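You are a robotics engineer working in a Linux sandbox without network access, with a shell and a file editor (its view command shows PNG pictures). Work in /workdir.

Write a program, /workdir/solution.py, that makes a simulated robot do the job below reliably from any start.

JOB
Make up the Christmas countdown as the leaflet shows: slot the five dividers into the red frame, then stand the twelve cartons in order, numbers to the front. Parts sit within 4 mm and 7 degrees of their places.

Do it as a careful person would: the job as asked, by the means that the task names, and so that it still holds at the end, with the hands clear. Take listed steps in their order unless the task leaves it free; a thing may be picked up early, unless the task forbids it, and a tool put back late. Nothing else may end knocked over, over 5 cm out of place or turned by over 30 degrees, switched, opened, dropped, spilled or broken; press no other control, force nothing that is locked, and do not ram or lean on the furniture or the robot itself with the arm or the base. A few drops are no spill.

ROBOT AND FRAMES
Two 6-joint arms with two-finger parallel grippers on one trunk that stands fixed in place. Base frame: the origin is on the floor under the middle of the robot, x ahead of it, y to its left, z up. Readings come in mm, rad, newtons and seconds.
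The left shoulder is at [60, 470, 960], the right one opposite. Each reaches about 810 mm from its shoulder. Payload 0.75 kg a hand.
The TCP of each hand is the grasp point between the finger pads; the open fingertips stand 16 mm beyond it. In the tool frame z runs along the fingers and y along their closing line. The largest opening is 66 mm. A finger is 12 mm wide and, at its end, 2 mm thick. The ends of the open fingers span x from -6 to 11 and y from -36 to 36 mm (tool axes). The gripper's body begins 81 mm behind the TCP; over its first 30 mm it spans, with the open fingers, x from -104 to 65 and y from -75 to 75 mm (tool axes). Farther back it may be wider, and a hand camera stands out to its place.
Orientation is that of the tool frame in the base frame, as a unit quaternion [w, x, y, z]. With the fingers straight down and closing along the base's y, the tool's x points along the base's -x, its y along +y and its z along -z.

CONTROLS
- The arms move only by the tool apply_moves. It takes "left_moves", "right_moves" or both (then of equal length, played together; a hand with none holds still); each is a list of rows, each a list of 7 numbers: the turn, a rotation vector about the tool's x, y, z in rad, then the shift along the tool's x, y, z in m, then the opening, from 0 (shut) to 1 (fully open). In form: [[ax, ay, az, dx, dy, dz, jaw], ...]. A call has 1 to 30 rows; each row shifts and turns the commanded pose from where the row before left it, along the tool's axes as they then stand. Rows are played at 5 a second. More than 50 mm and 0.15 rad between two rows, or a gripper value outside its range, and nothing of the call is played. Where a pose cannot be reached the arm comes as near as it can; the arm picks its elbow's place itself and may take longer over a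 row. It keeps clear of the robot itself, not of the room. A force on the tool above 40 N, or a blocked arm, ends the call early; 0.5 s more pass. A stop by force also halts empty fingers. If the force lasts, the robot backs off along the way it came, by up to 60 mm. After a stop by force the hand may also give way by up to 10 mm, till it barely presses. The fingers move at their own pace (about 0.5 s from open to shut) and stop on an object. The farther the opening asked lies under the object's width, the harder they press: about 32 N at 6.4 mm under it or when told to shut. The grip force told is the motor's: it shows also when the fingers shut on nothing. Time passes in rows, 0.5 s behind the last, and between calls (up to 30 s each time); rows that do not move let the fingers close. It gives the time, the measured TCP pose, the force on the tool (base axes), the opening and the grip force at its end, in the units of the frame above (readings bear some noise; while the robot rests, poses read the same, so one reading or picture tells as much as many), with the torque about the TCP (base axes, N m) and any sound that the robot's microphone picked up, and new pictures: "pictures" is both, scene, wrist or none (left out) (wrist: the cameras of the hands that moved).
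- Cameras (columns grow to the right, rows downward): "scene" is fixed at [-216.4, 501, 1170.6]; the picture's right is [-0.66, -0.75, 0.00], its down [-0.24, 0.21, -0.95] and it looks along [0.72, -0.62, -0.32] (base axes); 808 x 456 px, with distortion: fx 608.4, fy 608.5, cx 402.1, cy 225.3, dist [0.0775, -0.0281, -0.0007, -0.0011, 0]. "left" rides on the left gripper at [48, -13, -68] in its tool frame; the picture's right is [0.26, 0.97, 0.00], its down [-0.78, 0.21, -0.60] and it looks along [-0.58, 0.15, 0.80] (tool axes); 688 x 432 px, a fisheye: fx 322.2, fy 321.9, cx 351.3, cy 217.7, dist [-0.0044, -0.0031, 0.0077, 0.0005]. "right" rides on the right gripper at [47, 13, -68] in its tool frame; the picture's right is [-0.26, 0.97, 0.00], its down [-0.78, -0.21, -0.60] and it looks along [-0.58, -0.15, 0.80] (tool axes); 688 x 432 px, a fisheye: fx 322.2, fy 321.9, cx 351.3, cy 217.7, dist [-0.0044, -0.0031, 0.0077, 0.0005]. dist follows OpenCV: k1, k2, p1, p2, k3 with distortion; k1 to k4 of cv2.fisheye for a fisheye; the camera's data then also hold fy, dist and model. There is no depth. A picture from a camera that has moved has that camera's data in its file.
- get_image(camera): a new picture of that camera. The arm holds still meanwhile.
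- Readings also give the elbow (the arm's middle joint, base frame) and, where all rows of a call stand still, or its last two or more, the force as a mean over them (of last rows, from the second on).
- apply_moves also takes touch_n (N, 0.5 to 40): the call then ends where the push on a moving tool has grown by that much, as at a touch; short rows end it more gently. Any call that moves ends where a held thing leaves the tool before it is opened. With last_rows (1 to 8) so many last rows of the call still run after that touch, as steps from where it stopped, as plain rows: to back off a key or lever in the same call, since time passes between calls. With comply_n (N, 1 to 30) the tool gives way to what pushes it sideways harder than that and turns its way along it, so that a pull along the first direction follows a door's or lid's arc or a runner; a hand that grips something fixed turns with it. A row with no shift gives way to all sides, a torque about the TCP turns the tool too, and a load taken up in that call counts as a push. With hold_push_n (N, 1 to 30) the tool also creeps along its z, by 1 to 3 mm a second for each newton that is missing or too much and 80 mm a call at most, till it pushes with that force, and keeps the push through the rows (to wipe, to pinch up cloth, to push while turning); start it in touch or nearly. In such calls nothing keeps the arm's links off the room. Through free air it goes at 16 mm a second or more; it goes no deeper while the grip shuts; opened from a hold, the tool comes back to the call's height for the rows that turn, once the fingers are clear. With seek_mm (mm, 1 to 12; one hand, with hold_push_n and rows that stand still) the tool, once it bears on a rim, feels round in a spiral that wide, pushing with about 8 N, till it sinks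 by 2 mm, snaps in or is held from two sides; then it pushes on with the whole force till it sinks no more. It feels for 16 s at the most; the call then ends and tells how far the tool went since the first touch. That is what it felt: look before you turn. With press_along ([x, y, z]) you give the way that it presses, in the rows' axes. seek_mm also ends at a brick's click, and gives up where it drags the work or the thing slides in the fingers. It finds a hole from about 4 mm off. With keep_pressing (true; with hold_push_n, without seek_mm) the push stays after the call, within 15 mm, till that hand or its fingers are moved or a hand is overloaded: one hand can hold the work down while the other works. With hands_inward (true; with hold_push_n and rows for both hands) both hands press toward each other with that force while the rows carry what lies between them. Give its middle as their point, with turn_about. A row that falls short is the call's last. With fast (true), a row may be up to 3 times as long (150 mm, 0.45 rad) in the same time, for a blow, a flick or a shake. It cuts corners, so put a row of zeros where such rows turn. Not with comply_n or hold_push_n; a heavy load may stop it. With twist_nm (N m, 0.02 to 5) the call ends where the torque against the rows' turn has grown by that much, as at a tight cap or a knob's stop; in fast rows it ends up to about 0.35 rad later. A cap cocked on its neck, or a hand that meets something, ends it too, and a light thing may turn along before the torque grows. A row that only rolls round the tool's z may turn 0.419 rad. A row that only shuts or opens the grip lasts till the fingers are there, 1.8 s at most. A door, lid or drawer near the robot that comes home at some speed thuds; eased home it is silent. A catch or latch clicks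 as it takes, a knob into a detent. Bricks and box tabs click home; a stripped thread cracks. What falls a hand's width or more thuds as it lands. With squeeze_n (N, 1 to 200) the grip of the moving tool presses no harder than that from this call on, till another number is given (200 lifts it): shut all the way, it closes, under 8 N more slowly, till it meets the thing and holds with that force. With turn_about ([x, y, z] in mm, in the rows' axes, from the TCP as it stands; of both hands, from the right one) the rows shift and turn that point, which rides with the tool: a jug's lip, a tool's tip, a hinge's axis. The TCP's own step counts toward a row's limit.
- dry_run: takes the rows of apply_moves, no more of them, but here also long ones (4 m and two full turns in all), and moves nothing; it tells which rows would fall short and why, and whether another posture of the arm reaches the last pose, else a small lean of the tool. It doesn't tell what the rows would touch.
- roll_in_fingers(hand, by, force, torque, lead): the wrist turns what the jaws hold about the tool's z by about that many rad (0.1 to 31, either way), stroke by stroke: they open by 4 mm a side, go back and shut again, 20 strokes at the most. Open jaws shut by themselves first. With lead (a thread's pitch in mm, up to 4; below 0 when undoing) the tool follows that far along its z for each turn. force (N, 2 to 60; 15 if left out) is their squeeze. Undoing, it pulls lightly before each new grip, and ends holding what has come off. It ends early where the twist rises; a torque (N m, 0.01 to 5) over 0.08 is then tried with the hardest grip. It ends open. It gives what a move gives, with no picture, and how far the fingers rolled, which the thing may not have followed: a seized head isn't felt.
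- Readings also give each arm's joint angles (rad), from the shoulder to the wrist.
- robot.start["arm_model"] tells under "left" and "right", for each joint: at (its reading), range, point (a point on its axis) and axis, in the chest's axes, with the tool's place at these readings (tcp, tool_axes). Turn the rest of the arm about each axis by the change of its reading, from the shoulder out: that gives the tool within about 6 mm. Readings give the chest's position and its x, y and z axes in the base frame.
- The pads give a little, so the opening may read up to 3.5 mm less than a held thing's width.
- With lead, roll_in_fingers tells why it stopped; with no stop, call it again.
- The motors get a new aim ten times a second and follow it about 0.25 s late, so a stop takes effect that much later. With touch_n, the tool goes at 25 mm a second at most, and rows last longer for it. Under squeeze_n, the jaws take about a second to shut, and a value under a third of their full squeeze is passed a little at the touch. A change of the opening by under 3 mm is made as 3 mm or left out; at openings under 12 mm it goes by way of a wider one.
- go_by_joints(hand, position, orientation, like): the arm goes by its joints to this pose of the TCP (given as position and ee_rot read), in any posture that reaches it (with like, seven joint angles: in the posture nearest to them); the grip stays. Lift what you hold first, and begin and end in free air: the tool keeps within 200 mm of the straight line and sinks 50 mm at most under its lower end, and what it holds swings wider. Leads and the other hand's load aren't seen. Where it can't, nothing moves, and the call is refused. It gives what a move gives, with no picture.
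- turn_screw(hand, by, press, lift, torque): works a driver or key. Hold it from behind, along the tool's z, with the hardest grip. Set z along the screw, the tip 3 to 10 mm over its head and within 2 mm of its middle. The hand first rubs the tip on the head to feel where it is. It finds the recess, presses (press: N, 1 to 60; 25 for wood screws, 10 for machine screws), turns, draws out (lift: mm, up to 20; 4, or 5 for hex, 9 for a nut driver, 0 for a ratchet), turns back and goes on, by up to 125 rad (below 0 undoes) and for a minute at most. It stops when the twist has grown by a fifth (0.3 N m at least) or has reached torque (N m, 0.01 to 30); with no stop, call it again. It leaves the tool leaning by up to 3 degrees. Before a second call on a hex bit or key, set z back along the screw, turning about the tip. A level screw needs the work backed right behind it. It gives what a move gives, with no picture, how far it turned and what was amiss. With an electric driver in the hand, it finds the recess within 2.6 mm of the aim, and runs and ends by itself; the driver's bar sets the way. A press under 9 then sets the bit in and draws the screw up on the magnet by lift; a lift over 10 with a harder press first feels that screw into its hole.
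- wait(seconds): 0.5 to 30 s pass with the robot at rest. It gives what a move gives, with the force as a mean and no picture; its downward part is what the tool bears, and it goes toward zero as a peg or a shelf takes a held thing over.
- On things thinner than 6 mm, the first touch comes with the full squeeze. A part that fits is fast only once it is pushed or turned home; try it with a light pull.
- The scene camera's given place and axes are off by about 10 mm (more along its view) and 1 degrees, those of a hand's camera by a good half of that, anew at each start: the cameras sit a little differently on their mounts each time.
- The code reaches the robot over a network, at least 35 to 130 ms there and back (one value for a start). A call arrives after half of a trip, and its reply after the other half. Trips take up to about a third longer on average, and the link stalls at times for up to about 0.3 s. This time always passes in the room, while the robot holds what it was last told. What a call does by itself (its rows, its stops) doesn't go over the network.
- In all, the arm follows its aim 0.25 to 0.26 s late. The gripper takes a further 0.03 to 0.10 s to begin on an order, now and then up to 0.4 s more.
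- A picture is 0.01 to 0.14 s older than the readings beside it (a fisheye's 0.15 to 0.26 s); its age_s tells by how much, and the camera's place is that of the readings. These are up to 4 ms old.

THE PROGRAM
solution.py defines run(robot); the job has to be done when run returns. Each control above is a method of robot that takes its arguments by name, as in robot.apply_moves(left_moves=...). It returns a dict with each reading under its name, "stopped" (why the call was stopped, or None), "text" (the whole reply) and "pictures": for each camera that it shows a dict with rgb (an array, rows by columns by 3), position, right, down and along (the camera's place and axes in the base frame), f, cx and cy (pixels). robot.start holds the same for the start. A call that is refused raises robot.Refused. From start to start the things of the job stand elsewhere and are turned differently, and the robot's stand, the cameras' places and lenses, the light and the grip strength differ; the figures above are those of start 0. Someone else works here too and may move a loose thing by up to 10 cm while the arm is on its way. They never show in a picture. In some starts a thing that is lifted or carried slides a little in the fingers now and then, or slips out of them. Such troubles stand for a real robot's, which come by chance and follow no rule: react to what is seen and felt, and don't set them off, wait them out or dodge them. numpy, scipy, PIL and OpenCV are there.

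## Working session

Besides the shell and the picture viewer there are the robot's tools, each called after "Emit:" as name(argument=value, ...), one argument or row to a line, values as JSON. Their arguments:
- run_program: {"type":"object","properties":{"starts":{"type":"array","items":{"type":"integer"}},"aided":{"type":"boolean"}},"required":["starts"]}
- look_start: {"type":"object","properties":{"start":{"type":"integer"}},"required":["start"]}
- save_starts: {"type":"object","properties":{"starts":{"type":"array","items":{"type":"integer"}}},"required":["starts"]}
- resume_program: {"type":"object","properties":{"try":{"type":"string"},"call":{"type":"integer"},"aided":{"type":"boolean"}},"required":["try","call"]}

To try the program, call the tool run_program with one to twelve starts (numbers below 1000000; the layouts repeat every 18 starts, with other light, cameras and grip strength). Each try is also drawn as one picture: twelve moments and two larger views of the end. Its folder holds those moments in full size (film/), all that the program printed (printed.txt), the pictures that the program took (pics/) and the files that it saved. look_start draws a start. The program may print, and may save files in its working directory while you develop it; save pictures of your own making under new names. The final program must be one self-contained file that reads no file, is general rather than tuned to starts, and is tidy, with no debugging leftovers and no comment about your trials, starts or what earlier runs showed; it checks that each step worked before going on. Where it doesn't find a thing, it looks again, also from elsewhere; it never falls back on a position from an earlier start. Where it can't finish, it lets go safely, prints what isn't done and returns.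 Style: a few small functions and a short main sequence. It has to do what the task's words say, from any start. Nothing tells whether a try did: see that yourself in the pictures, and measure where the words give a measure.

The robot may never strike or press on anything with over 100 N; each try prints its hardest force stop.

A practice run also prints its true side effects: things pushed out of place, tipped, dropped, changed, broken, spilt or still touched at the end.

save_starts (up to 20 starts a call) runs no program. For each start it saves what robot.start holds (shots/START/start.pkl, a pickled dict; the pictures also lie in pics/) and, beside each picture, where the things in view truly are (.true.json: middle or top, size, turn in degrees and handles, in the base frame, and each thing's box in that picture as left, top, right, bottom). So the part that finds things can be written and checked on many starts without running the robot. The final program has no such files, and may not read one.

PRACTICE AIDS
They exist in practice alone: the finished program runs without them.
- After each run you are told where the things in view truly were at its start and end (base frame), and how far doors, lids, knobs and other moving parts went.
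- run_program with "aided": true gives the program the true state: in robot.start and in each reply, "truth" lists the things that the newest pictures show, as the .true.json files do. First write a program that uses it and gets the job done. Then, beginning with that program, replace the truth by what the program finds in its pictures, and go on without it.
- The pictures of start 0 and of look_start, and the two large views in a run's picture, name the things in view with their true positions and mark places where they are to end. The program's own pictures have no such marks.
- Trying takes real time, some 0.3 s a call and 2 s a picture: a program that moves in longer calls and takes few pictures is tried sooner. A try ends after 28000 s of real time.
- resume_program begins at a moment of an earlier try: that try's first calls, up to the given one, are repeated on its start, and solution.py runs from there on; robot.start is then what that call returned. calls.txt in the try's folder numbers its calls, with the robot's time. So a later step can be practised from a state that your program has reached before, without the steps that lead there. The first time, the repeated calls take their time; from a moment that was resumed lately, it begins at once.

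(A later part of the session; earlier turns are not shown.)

View /workdir/dev/m0.png

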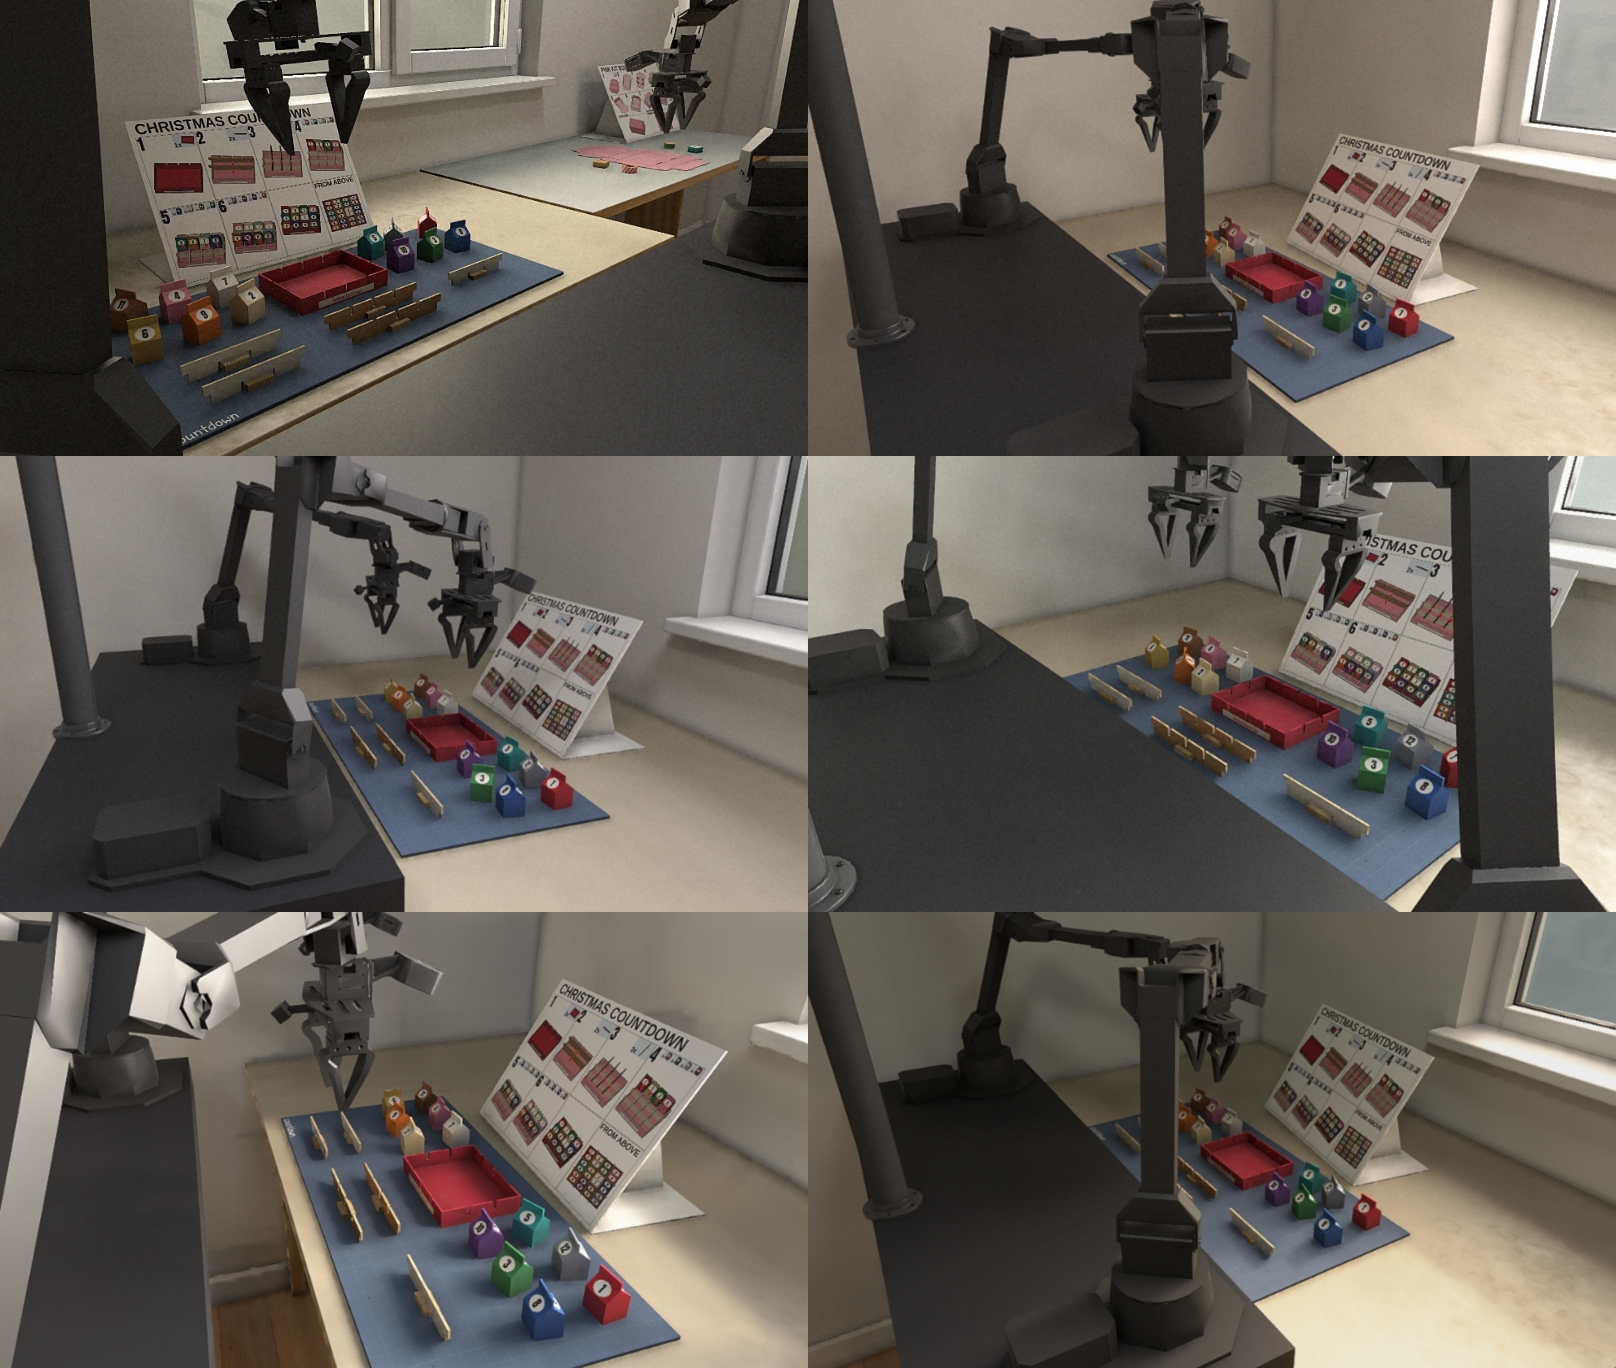

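View /workdir/dev/m1.png

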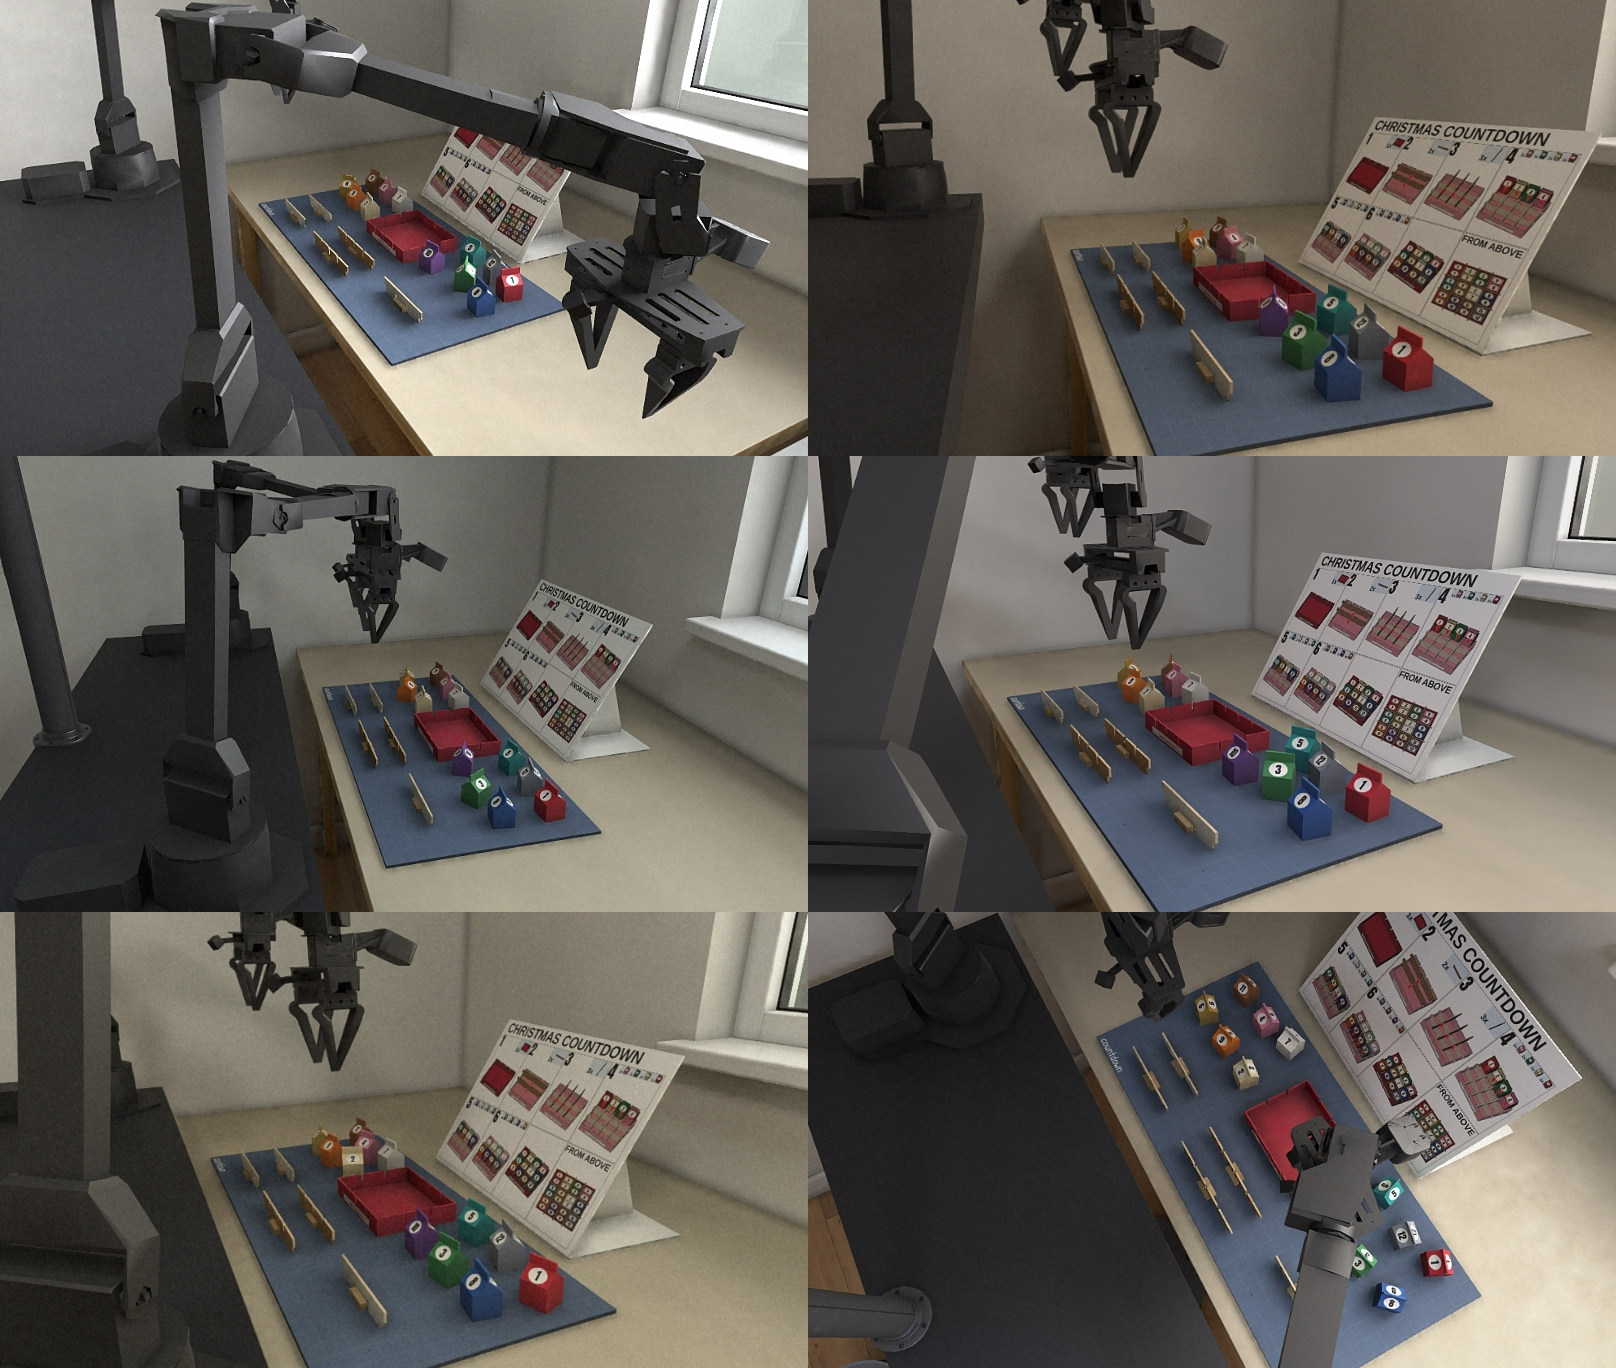

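View /workdir/dev/m2.png

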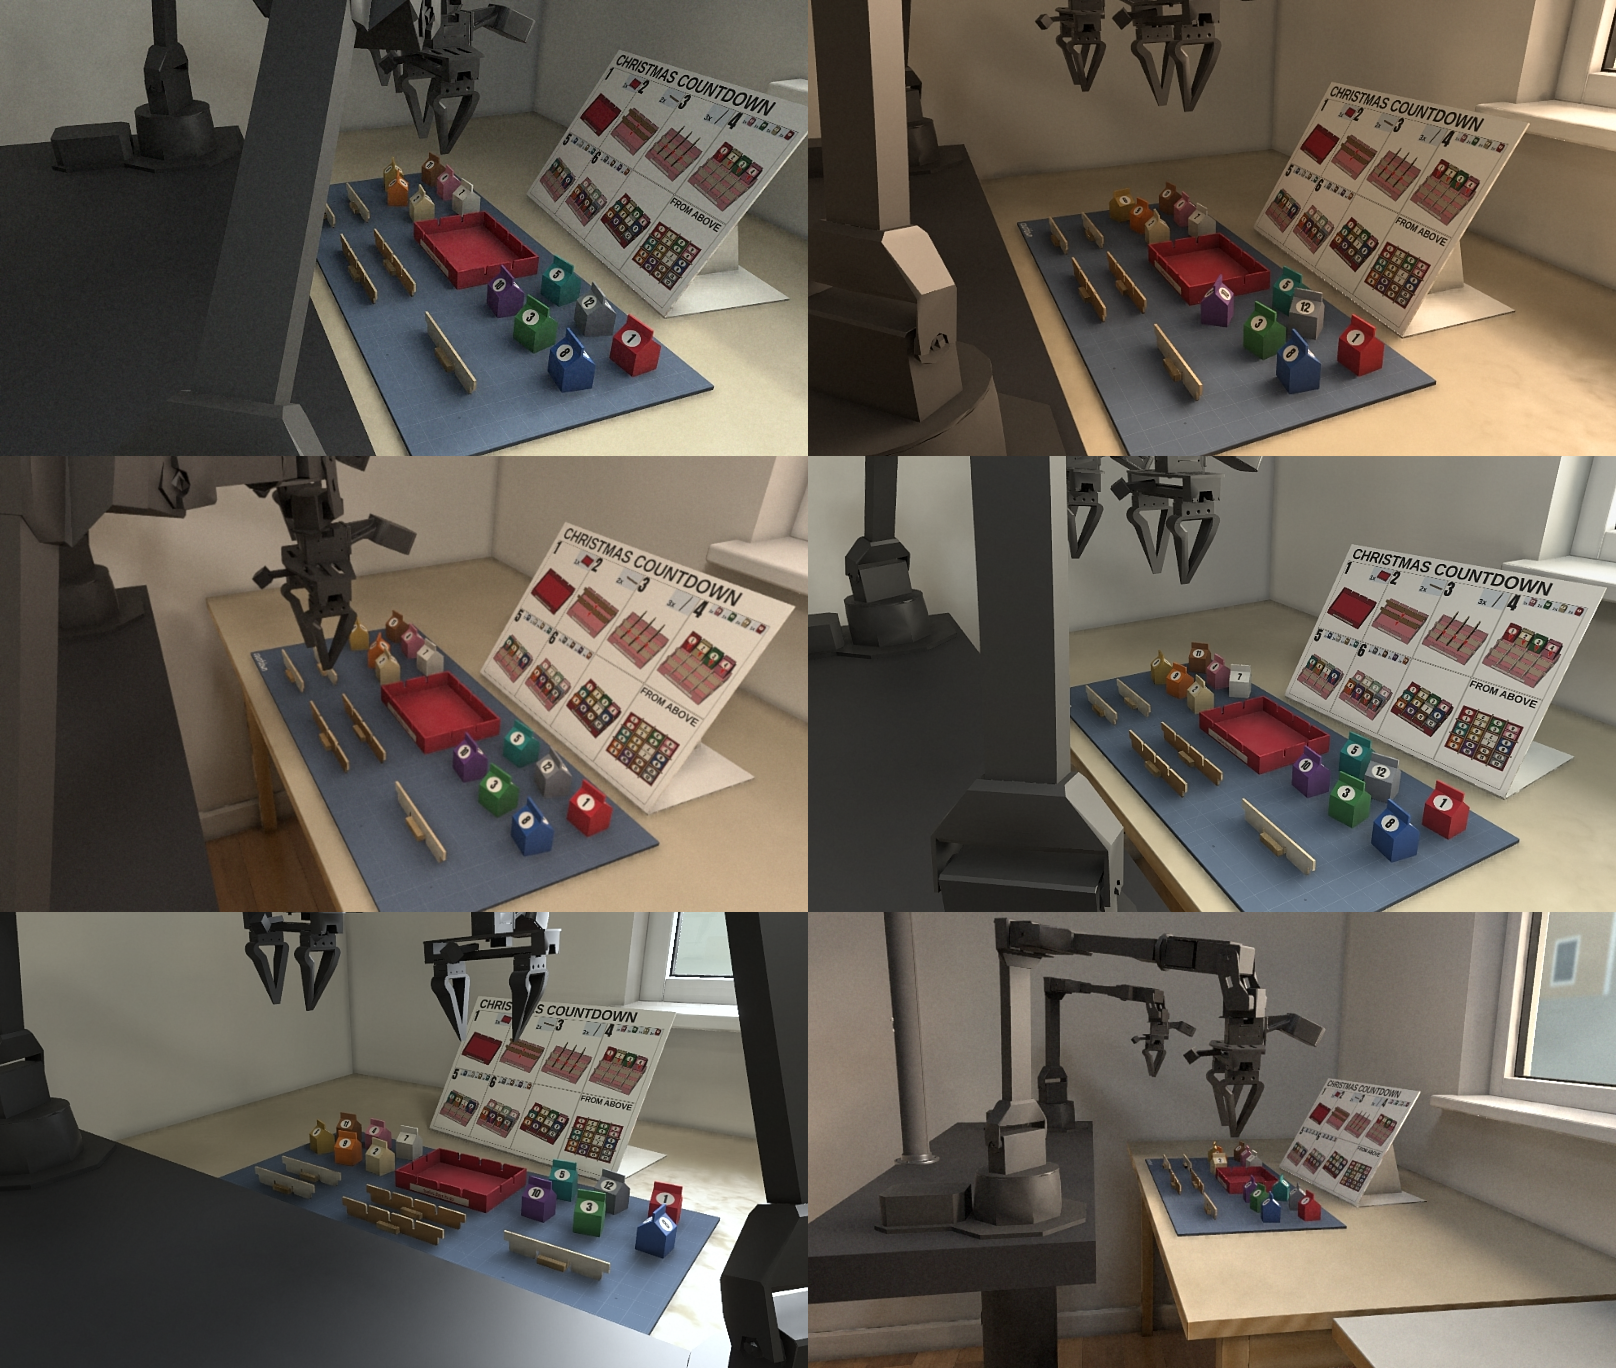

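```bash
cd /workdir; python3 -c "
import pickle, numpy as np
np.set_printoptions(precision=3,suppress=True)
for s in range(18):
    d=pickle.load(open(f'shots/{s}/start.pkl','rb'))
    p=d['pictures']
    print(s,d['left_position'],d['right_position'],d['chest position'],'| sc',p['scene']['position'],p['scene']['f'],p['scene']['rgb'].shape,'| L',p['left']['f'],p['left']['rgb'].shape,p['left']['model'],p['right']['f'], d['left_ee_rot'], d['right_ee_rot'])
"
```

```text
0 [318.7, 152.6, 1056.3] [329.0, -711.3, 974.2] [0.0, -0.2, 960.0] | sc [-216.4  501.  1170.6] 608.4 (456, 808, 3) | L 322.2 (432, 688, 3) fisheye 322.2 [-0.005, 0.002, 1.0, 0.006] [-0.01, 0.001, 1.0, 0.009]
1 [332.7, 119.2, 1036.2] [262.3, -121.3, 1087.9] [-0.1, 0.1, 960.1] | sc [-217.1 -986.5 1266.3] 608.4 (456, 808, 3) | L 322.2 (432, 688, 3) fisheye 322.2 [-0.004, 0.002, 1.0, 0.007] [-0.003, -0.002, 1.0, -0.007]
2 [387.1, 154.4, 957.6] [405.9, -254.2, 982.7] [-0.1, -0.0, 960.1] | sc [  -25.9 -1157.9  1233.2] 608.4 (456, 808, 3) | L 322.2 (432, 688, 3) fisheye 322.2 [-0.006, 0.002, 1.0, 0.006] [-0.005, -0.002, 1.0, -0.004]
3 [414.6, 263.5, 992.6] [343.5, -79.5, 1023.7] [0.2, -0.2, 960.1] | sc [-199.9 -513.9 1237. ] 608.4 (456, 808, 3) | L 322.2 (432, 688, 3) fisheye 322.2 [-0.006, 0.001, 1.0, 0.004] [-0.004, -0.002, 1.0, -0.006]
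4 [445.4, 373.9, 1001.5] [348.2, -55.2, 1012.6] [-0.1, -0.1, 960.0] | sc [ 224.3 -666.6 1265.7] 594.0 (456, 808, 3) | L 322.2 (432, 688, 3) fisheye 322.2 [-0.007, 0.001, 1.0, 0.003] [-0.004, -0.002, 1.0, -0.007]
5 [341.1, 87.9, 990.9] [318.8, -151.1, 1029.9] [0.1, -0.0, 960.0] | sc [ -202.1 -1014.2  1410.4] 608.4 (456, 808, 3) | L 322.2 (432, 688, 3) fisheye 322.2 [-0.006, 0.002, 1.0, 0.006] [-0.005, -0.002, 1.0, -0.005]
6 [351.2, 226.2, 1058.6] [369.6, -655.9, 976.0] [-0.0, 0.1, 959.8] | sc [ -13.1 -953.5 1313.7] 608.4 (456, 808, 3) | L 322.2 (432, 688, 3) fisheye 322.2 [-0.005, 0.002, 1.0, 0.004] [-0.012, 0.001, 1.0, 0.007]
7 [307.9, 174.3, 1081.8] [342.0, -82.8, 981.2] [0.0, -0.0, 959.9] | sc [ 224.2 -714.9 1053.9] 608.4 (456, 808, 3) | L 322.2 (432, 688, 3) fisheye 322.2 [-0.004, 0.001, 1.0, 0.006] [-0.006, -0.003, 1.0, -0.006]
8 [362.6, 206.9, 985.8] [317.9, -153.7, 1038.2] [0.2, 0.1, 960.0] | sc [  113.5 -1109.1  1319.9] 608.4 (456, 808, 3) | L 322.2 (432, 688, 3) fisheye 322.2 [-0.005, 0.002, 1.0, 0.006] [-0.004, -0.002, 1.0, -0.006]
9 [373.5, 250.1, 1064.5] [350.5, -30.4, 956.0] [0.1, -0.0, 960.0] | sc [ 110.9 -687.5 1110.5] 608.4 (456, 808, 3) | L 322.2 (432, 688, 3) fisheye 322.2 [-0.007, 0.002, 1.0, 0.004] [-0.006, -0.003, 1.0, -0.008]
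10 [307.1, 174.7, 1060.1] [322.7, -141.9, 1022.4] [0.0, -0.1, 960.2] | sc [ 107.1 -814.6 1141.3] 608.4 (456, 808, 3) | L 322.2 (432, 688, 3) fisheye 322.2 [-0.005, 0.001, 1.0, 0.004] [-0.005, -0.002, 1.0, -0.006]
11 [306.0, 177.7, 1063.6] [388.4, -149.7, 957.2] [0.1, 0.0, 960.0] | sc [ 179.5 -242.8 1738.6] 588.5 (456, 808, 3) | L 322.2 (432, 688, 3) fisheye 322.2 [-0.004, 0.001, 1.0, 0.006] [-0.006, -0.002, 1.0, -0.006]
12 [403.8, 271.9, 982.5] [351.7, -26.5, 986.8] [0.1, 0.0, 960.1] | sc [  80.4 -667.8 1199.8] 608.4 (456, 808, 3) | L 322.2 (432, 688, 3) fisheye 322.2 [-0.006, 0.001, 1.0, 0.003] [-0.005, -0.002, 1.0, -0.008]
13 [334.2, 113.4, 1029.5] [364.1, -203.1, 1046.3] [0.0, 0.1, 959.9] | sc [ 100.  -851.  1142.5] 608.4 (456, 808, 3) | L 322.2 (432, 688, 3) fisheye 322.2 [-0.004, 0.002, 1.0, 0.006] [-0.007, -0.002, 1.0, -0.004]
14 [405.7, 215.6, 1009.9] [337.8, -99.7, 979.8] [-0.0, 0.0, 960.0] | sc [ 178.3 -706.6 1271.3] 603.5 (456, 808, 3) | L 322.2 (432, 688, 3) fisheye 322.2 [-0.006, 0.002, 1.0, 0.004] [-0.004, -0.004, 1.0, -0.005]
15 [280.9, 66.9, 1051.6] [321.3, -146.2, 1058.0] [-0.1, -0.0, 960.1] | sc [  -4.1 -767.1 1201.8] 608.4 (456, 808, 3) | L 322.2 (432, 688, 3) fisheye 322.2 [-0.004, 0.003, 1.0, 0.006] [-0.004, -0.002, 1.0, -0.006]
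16 [262.9, 120.8, 1071.0] [336.7, -104.1, 1041.1] [-0.2, -0.0, 960.0] | sc [-266.3 -451.8 1153.8] 608.4 (456, 808, 3) | L 322.2 (432, 688, 3) fisheye 322.2 [-0.002, 0.001, 1.0, 0.006] [-0.005, -0.003, 1.0, -0.007]
17 [346.1, 234.9, 1025.9] [351.9, -684.2, 1018.7] [-0.1, 0.0, 960.1] | sc [  170.4 -1461.5  1137.5] 608.4 (456, 808, 3) | L 322.2 (432, 688, 3) fisheye 322.2 [-0.005, 0.001, 1.0, 0.005] [-0.011, 0.002, 1.0, 0.008]
```

```bash
cd /workdir; cat > dev/xlib.py <<'EOF'
import numpy as np, pickle, cv2
from scipy.spatial.transform import Rotation as Rot
np.set_printoptions(precision=2, suppress=True, linewidth=160)
LOG=[]
def q2R(q): return Rot.from_quat([q[1],q[2],q[3],q[0]]).as_matrix()
def R2q(R):
    x,y,z,w=Rot.from_matrix(R).as_quat(); return [float(w),float(x),float(y),float(z)]
DOWN=np.diag([-1.,1,-1])
def rz(d): return Rot.from_euler('z',d,degrees=True).as_matrix()
def ry(d): return Rot.from_euler('y',d,degrees=True).as_matrix()
def rx(d): return Rot.from_euler('x',d,degrees=True).as_matrix()
def log(tag,r):
    d={k:v for k,v in r.items()}; d['tag']=tag; LOG.append(d); return r
def save(): pickle.dump(LOG,open('log.pkl','wb'))
def rows_between(p0,R0,p1,R1,jaw,step=40,turn=0.12):
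    rv=Rot.from_matrix(R0.T@R1).as_rotvec()
    n=int(max(1,np.ceil(np.linalg.norm(p1-p0)/step),np.ceil(np.linalg.norm(rv)/turn)))
    rows=[];R=R0
    for i in range(n):
        d=R.T@(p1-p0)/n/1000
        rows.append([*map(float,rv/n),*map(float,d),jaw])
        R=R@Rot.from_rotvec(rv/n).as_matrix()
    return rows
class Arm:
    def __init__(s,robot,side):
        s.r=robot;s.side=side;s.last=robot.start;s.jaw=1.0
        s.p,s.R=s.pose()
    def pose(s): return np.array(s.last[s.side+'_position']),q2R(s.last[s.side+'_ee_rot'])
    def go(s,p,R,tag='',pictures='none',step=40,**kw):
        p=np.array(p,float)
        rows=rows_between(s.p,s.R,p,R,s.jaw,step)
        while rows:
            s.last=log(tag,s.r.apply_moves(**{s.side+'_moves':rows[:30]},**({'pictures':pictures} if pictures!='none' else {}),**kw)); rows=rows[30:]
        s.p,s.R=p,R
        mp,mR=s.pose()
        print(tag,s.side,'t',s.last['time'],'cmd',p,'err',mp-p,'rot',np.degrees(Rot.from_matrix(mR@R.T).as_rotvec()),'F',s.last[s.side+'_wrist_force'],'w',s.last[s.side+'_width'],s.last['stopped'])
        return s.last
    def pic(s,tag=''):
        s.r.wait(seconds=0.5)
        r=log(tag,s.r.get_image(camera=s.side)); return r
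EOF
cat dev/xlib.py > solution.py; cat >> solution.py <<'EOF'
def run(robot):
    log('start',robot.start)
    print(robot.start.get('truth'))
    a=Arm(robot,'right')
    for i in range(3): a.go(a.p,a.R,'zero')
    print(a.last['text'])
    a.go([400,-120,950],DOWN,'a'); r=a.pic('a'); print(r['text'], r.keys())
    a.go([400,-100,860],DOWN,'b'); a.pic('b')
    a.go([440,-85,830],DOWN,'c'); a.pic('c')
    a.go([440,-85,900],DOWN,'c2')
    a.go([500,-100,900],ry(-35)@DOWN,'leaf'); a.pic('leaf')
    a.go([540,-150,880],ry(-35)@DOWN,'leaf'); a.pic('leaf')
    a.go([400,-100,900],DOWN,'c2')
    a.go([310,-70,900],DOWN,'d')
    a.go([310,-70,810],DOWN,'d'); a.pic('d')
    a.go([300,-295,810],DOWN,'e'); a.pic('e')
    a.go([300,-295,860],DOWN,'e')
    a.go([410,-370,830],DOWN,'f'); a.pic('f')
    a.go([438,-370,850],rz(90)@DOWN,'g'); a.pic('g')
    a.go([438,-370,830],rz(90)@DOWN,'g'); a.pic('g')
    a.jaw=0; a.go([438,-370,900],rz(90)@DOWN,'h'); a.pic('h')
    a.go([430,-100,880],rz(90)@DOWN,'h'); a.pic('h')
    a.jaw=1;a.go([430,-100,830],rz(90)@DOWN,'h'); a.pic('h')
    log('scene',robot.get_image(camera='scene'))
    save()
EOF
```

```text
(no output)
```

Emit:
run_program(
  starts=[2],
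  aided=true,
)

```text
start 2: the program ran to its end; ended at 43 s after 47 calls; force stops 0; side effects: none; picture: runs/002_start2/film.png
truly, at the start (base frame, mm): long divider middle [333.0, -70.0, 759.0], turned -90.0 degrees; long divider middle [278.0, -70.0, 759.0], turned -90.0 degrees; short divider middle [343.0, 155.0, 759.0], turned -90.0 degrees; short divider middle [283.0, 155.0, 759.0], turned -90.0 degrees; short divider middle [323.0, -295.0, 759.0], turned -90.0 degrees; red favor carton middle [523.0, -370.0, 775.0], turned -85.0 degrees; cream favor carton middle [438.0, 80.0, 775.0], turned -98.0 degrees; green favor carton middle [419.0, -310.0, 775.0], turned -34.0 degrees; pink favor carton middle [523.0, 155.0, 775.0], turned -94.0 degrees; teal favor carton middle [523.0, -220.0, 775.0], turned -81.0 degrees; gold favor carton middle [438.0, 230.0, 775.0], turned -104.0 degrees; white favor carton middle [523.0, 80.0, 775.0], turned -85.0 degrees; blue favor carton middle [438.0, -370.0, 775.0], turned -98.0 degrees; orange favor carton middle [438.0, 155.0, 775.0], turned -78.0 degrees; purple favor carton middle [438.0, -220.0, 775.0], turned -94.0 degrees; brown favor carton middle [523.0, 230.0, 775.0], turned -81.0 degrees
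truly, at the end (base frame, mm): long divider middle [333.0, -70.0, 759.0], turned -90.0 degrees; long divider middle [278.0, -70.0, 759.0], turned -90.0 degrees; short divider middle [343.0, 155.0, 759.0], turned -90.0 degrees; short divider middle [283.0, 155.0, 759.0], turned -90.0 degrees; short divider middle [323.0, -295.0, 759.0], turned -90.0 degrees; red favor carton middle [523.0, -370.0, 775.0], turned -85.0 degrees; cream favor carton middle [438.0, 80.0, 775.0], turned -98.0 degrees; green favor carton middle [419.0, -310.0, 775.0], turned -34.0 degrees; pink favor carton middle [523.0, 155.0, 775.0], turned -94.0 degrees; teal favor carton middle [523.0, -220.0, 775.0], turned -81.0 degrees; gold favor carton middle [438.0, 230.0, 775.0], turned -104.0 degrees; white favor carton middle [523.0, 80.0, 775.0], turned -85.0 degrees; blue favor carton middle [438.0, -370.0, 775.0], turned -98.0 degrees; orange favor carton middle [438.0, 155.0, 775.0], turned -78.0 degrees; purple favor carton middle [438.0, -220.0, 775.0], turned -94.0 degrees; brown favor carton middle [523.0, 230.0, 775.0], turned -81.0 degrees
253.9, 982.7]
right_ee_rot: [-0.006, -0.002, 1.0, -0.004]
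right_wrist_force: [0.4, 1.0, 0.3]
right_mean force: [1.5, 1.5, 0.56]
right_moment: [-0.1, -0.02, -0.01]
right_width: 66.1
right_grasp_force: 0.1
right_joint angles: [0.559, 0.197, 0.0, 1.576, 0.0, 1.384, 0.553]
right_elbow: [159.1, -407.8, 1242.9]
right joints allow a turn about the tool's z of: [2.443, -3.491]
chest position: [-0.1, -0.0, 960.1]
chest axes: [[1.0, 0.0, 0.0], [0.0, 1.0, 0.0], [0.0, 0.0, 1.0]]
a right t 3.9 cmd [ 400. -120.  950.] err [-0.7 -2.2  0.6] rot [-0.46  0.23  0.46] F [-7.7, -7.9, -0.7] w 66.1 None
taken dict_keys(['stopped', 'text', 'taken', 'truth', 'pictures'])
b right t 6.3 cmd [ 400. -100.  860.] err [ 3.6 -0.5  5.3] rot [ 0.23 -0.46  0.  ] F [0.6, 2.0, 3.9] w 66.1 None
c right t 8.5 cmd [440. -85. 830.] err [ 0.2 -0.6  0.3] rot [-0.34 -0.11 -0.34] F [-11.4, -11.9, 0.1] w 66.1 None
c2 right t 10.7 cmd [440. -85. 900.] err [ -1.4  -2.6 -16.7] rot [-1.37  1.03 -0.34] F [0.0, 0.3, -6.5] w 66.1 None
leaf right t 12.5 cmd [ 500. -100.  900.] err [  1.2  -0.7 -12.6] rot [-1.09  1.28 -0.34] F [11.6, 12.7, -3.1] w 66.1 None
leaf right t 14.8 cmd [ 540. -150.  880.] err [ 2.2 -2.4 -8.2] rot [-0.85  0.81 -0.75] F [10.5, 9.4, -2.7] w 66.1 None
c2 right t 17.8 cmd [ 400. -100.  900.] err [ 1.8 -0.5 -3.7] rot [-0.34 -0.34 -0.23] F [-8.1, -8.2, -3.0] w 66.1 None
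d right t 19.0 cmd [310. -70. 900.] err [ 0.7  1.3 -8.8] rot [-1.15  0.11  0.46] F [8.5, 13.3, -1.6] w 66.1 None
d right t 20.2 cmd [310. -70. 810.] err [1.2 1.6 3.5] rot [ 0.23 -0.57  0.34] F [0.3, 1.6, 3.7] w 66.1 None
e right t 23.2 cmd [ 300. -295.  810.] err [ 2.1  3.  -1. ] rot [-0.23  0.11  0.  ] F [7.2, 5.6, -2.6] w 66.1 None
e right t 25.4 cmd [ 300. -295.  860.] err [-1.8 -1.1 -4.2] rot [-0.46  0.34  0.23] F [-0.6, -1.0, -5.8] w 66.1 None
f right t 26.8 cmd [ 410. -370.  830.] err [-1.3  2.1  2.8] rot [ 0.23 -0.11  0.  ] F [-8.7, -2.7, -0.3] w 66.1 None
g right t 31.4 cmd [ 438. -370.  850.] err [-2.7  1.3  1.1] rot [ 0.32 -0.   -0.4 ] F [-9.0, -1.7, 0.1] w 66.1 None
g right t 33.5 cmd [ 438. -370.  830.] err [1.7 1.9 6. ] rot [ 0.41 -0.57 -0.32] F [2.5, 1.1, 4.0] w 66.1 None
h right t 35.7 cmd [ 438. -370.  900.] err [-4.8 -1.6 -7.8] rot [-0.32  1.46  0.16] F [-1.1, -0.4, -6.4] w 0.0 None
h right t 38.9 cmd [ 430. -100.  880.] err [-1.8  0.2  0.2] rot [-0.32  0.32  0.32] F [-10.0, -10.9, -1.5] w 0.0 None
h right t 41.2 cmd [ 430. -100.  830.] err [1.7 2.  5.9] rot [ 0.08 -0.24  0.16] F [1.9, 2.6, 2.8] w 65.8 None
```

```bash
cd /workdir; ls runs/002_start2 runs/002_start2/*/ | head -80; head -c 1500 runs/002_start2/printed.txt; echo; cat runs/002_start2/calls.txt | head
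```

```text
runs/002_start2:
calls.txt
film
film.png
log.pkl
pics
printed.txt
solution.py

runs/002_start2/film/:
00_0s.png
01_5s.png
02_11s.png
03_11s.png
04_16s.png
05_21s.png
06_27s.png
07_33s.png
08_39s.png
09_39s.png
10_42s.png
11_43s.png

runs/002_start2/pics/:
000_left.json
000_left.png
000_right.json
000_right.png
000_scene.json
000_scene.png
006_right.json
006_right.png
010_right.json
010_right.png
013_right.json
013_right.png
018_right.json
018_right.png
022_right.json
022_right.png
028_right.json
028_right.png
031_right.json
031_right.png
036_right.json
036_right.png
040_right.json
040_right.png
043_right.json
043_right.png
046_right.json
046_right.png
050_right.json
050_right.png
053_right.json
053_right.png
054_scene.json
054_scene.png
[{'name': 'long divider', 'centre': [333.0, -70.0, 759.0], 'size': [180.0, 3.0, 26.0], 'yaw': -90.0, 'tilt': 0, 'foot_top_z': [746.0, 772.0]}, {'name': 'long divider', 'centre': [278.0, -70.0, 759.0], 'size': [180.0, 3.0, 26.0], 'yaw': -90.0, 'tilt': 0, 'foot_top_z': [746.0, 772.0]}, {'name': 'short divider', 'centre': [343.0, 155.0, 759.0], 'size': [138.0, 3.0, 26.0], 'yaw': -90.0, 'tilt': 0, 'foot_top_z': [746.0, 772.0]}, {'name': 'short divider', 'centre': [283.0, 155.0, 759.0], 'size': [138.0, 3.0, 26.0], 'yaw': -90.0, 'tilt': 0, 'foot_top_z': [746.0, 772.0]}, {'name': 'short divider', 'centre': [323.0, -295.0, 759.0], 'size': [138.0, 3.0, 26.0], 'yaw': -90.0, 'tilt': 0, 'foot_top_z': [746.0, 772.0]}, {'name': 'red favor carton', 'centre': [523.0, -370.0, 775.0], 'size': [36.0, 36.0, 58.0], 'yaw': -85.0, 'tilt': 0, 'foot_top_z': [746.0, 804.0]}, {'name': 'cream favor carton', 'centre': [438.0, 80.0, 775.0], 'size': [36.0, 36.0, 58.0], 'yaw': -98.0, 'tilt': 0, 'foot_top_z': [746.0, 804.0]}, {'name': 'green favor carton', 'centre':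 [419.0, -310.0, 775.0], 'size': [36.0, 36.0, 58.0], 'yaw': -34.0, 'tilt': 0, 'foot_top_z': [746.0, 804.0]}, {'name': 'pink favor carton', 'centre': [523.0, 155.0, 775.0], 'size': [36.0, 36.0, 58.0], 'yaw': -94.0, 'tilt': 0, 'foot_top_z': [746.0, 804.0]}, {'name': 'teal favor carton', 'centre': [523.0, -220.0, 775.0], 'size': [36.0, 36.0, 58.0], 'yaw': -81.0, 'tilt': 0, 'foot_top_z': [746.0, 804.0]}, {'name': 'gold favor carton', 'centre': [438.0,
1 0.8 s apply_moves
2 1.6 s apply_moves
3 2.4 s apply_moves
4 3.9 s apply_moves
5 5.0 s wait
6 5.1 s get_image
7 6.3 s apply_moves
8 7.4 s wait
9 7.5 s get_image
10 8.5 s apply_moves
```

View /workdir/runs/002_start2/film.png

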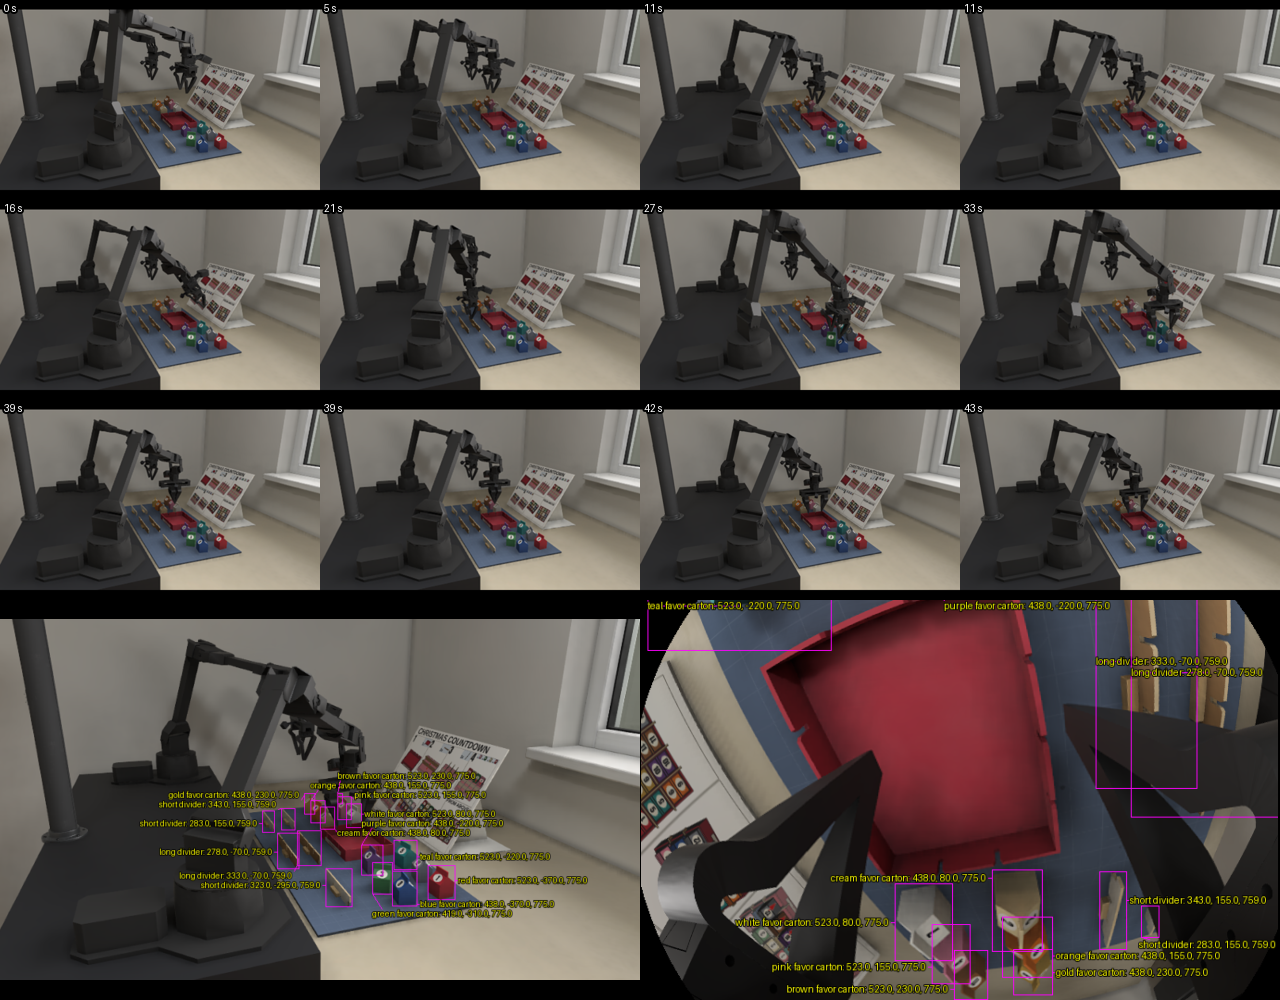

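```bash
cd /workdir; cat > dev/mont.py <<'EOF'
import cv2,sys,numpy as np
def mont(files,out,cols=2,scale=1.0,rot=True):
    ims=[]
    for f in files:
        im=cv2.imread(f) if isinstance(f,str) else f
        if rot: im=im[::-1,::-1]
        im=cv2.resize(im,None,fx=scale,fy=scale,interpolation=cv2.INTER_CUBIC if scale>1 else cv2.INTER_AREA)
        if isinstance(f,str): cv2.putText(im,f.split('/')[-1][:-4],(5,15),0,0.5,(0,255,255),1)
        ims.append(im)
    h=max(i.shape[0] for i in ims);w=max(i.shape[1] for i in ims)
    ims=[cv2.copyMakeBorder(i,0,h-i.shape[0],0,w-i.shape[1],0) for i in ims]
    while len(ims)%cols: ims.append(ims[0]*0)
    cv2.imwrite(out,np.vstack([np.hstack(ims[i:i+cols]) for i in range(0,len(ims),cols)]))
if __name__=='__main__':
    mont(sys.argv[4:],sys.argv[1],int(sys.argv[2]),float(sys.argv[3]))
EOF
P=runs/002_start2/pics; python3 dev/mont.py dev/a.png 2 1.2 $P/0{06,10,13,18,22,28}_right.png;  python3 dev/mont.py dev/b.png 2 1.2 $P/0{31,36,40,43,46,50}_right.png
```

```text
(no output)
```

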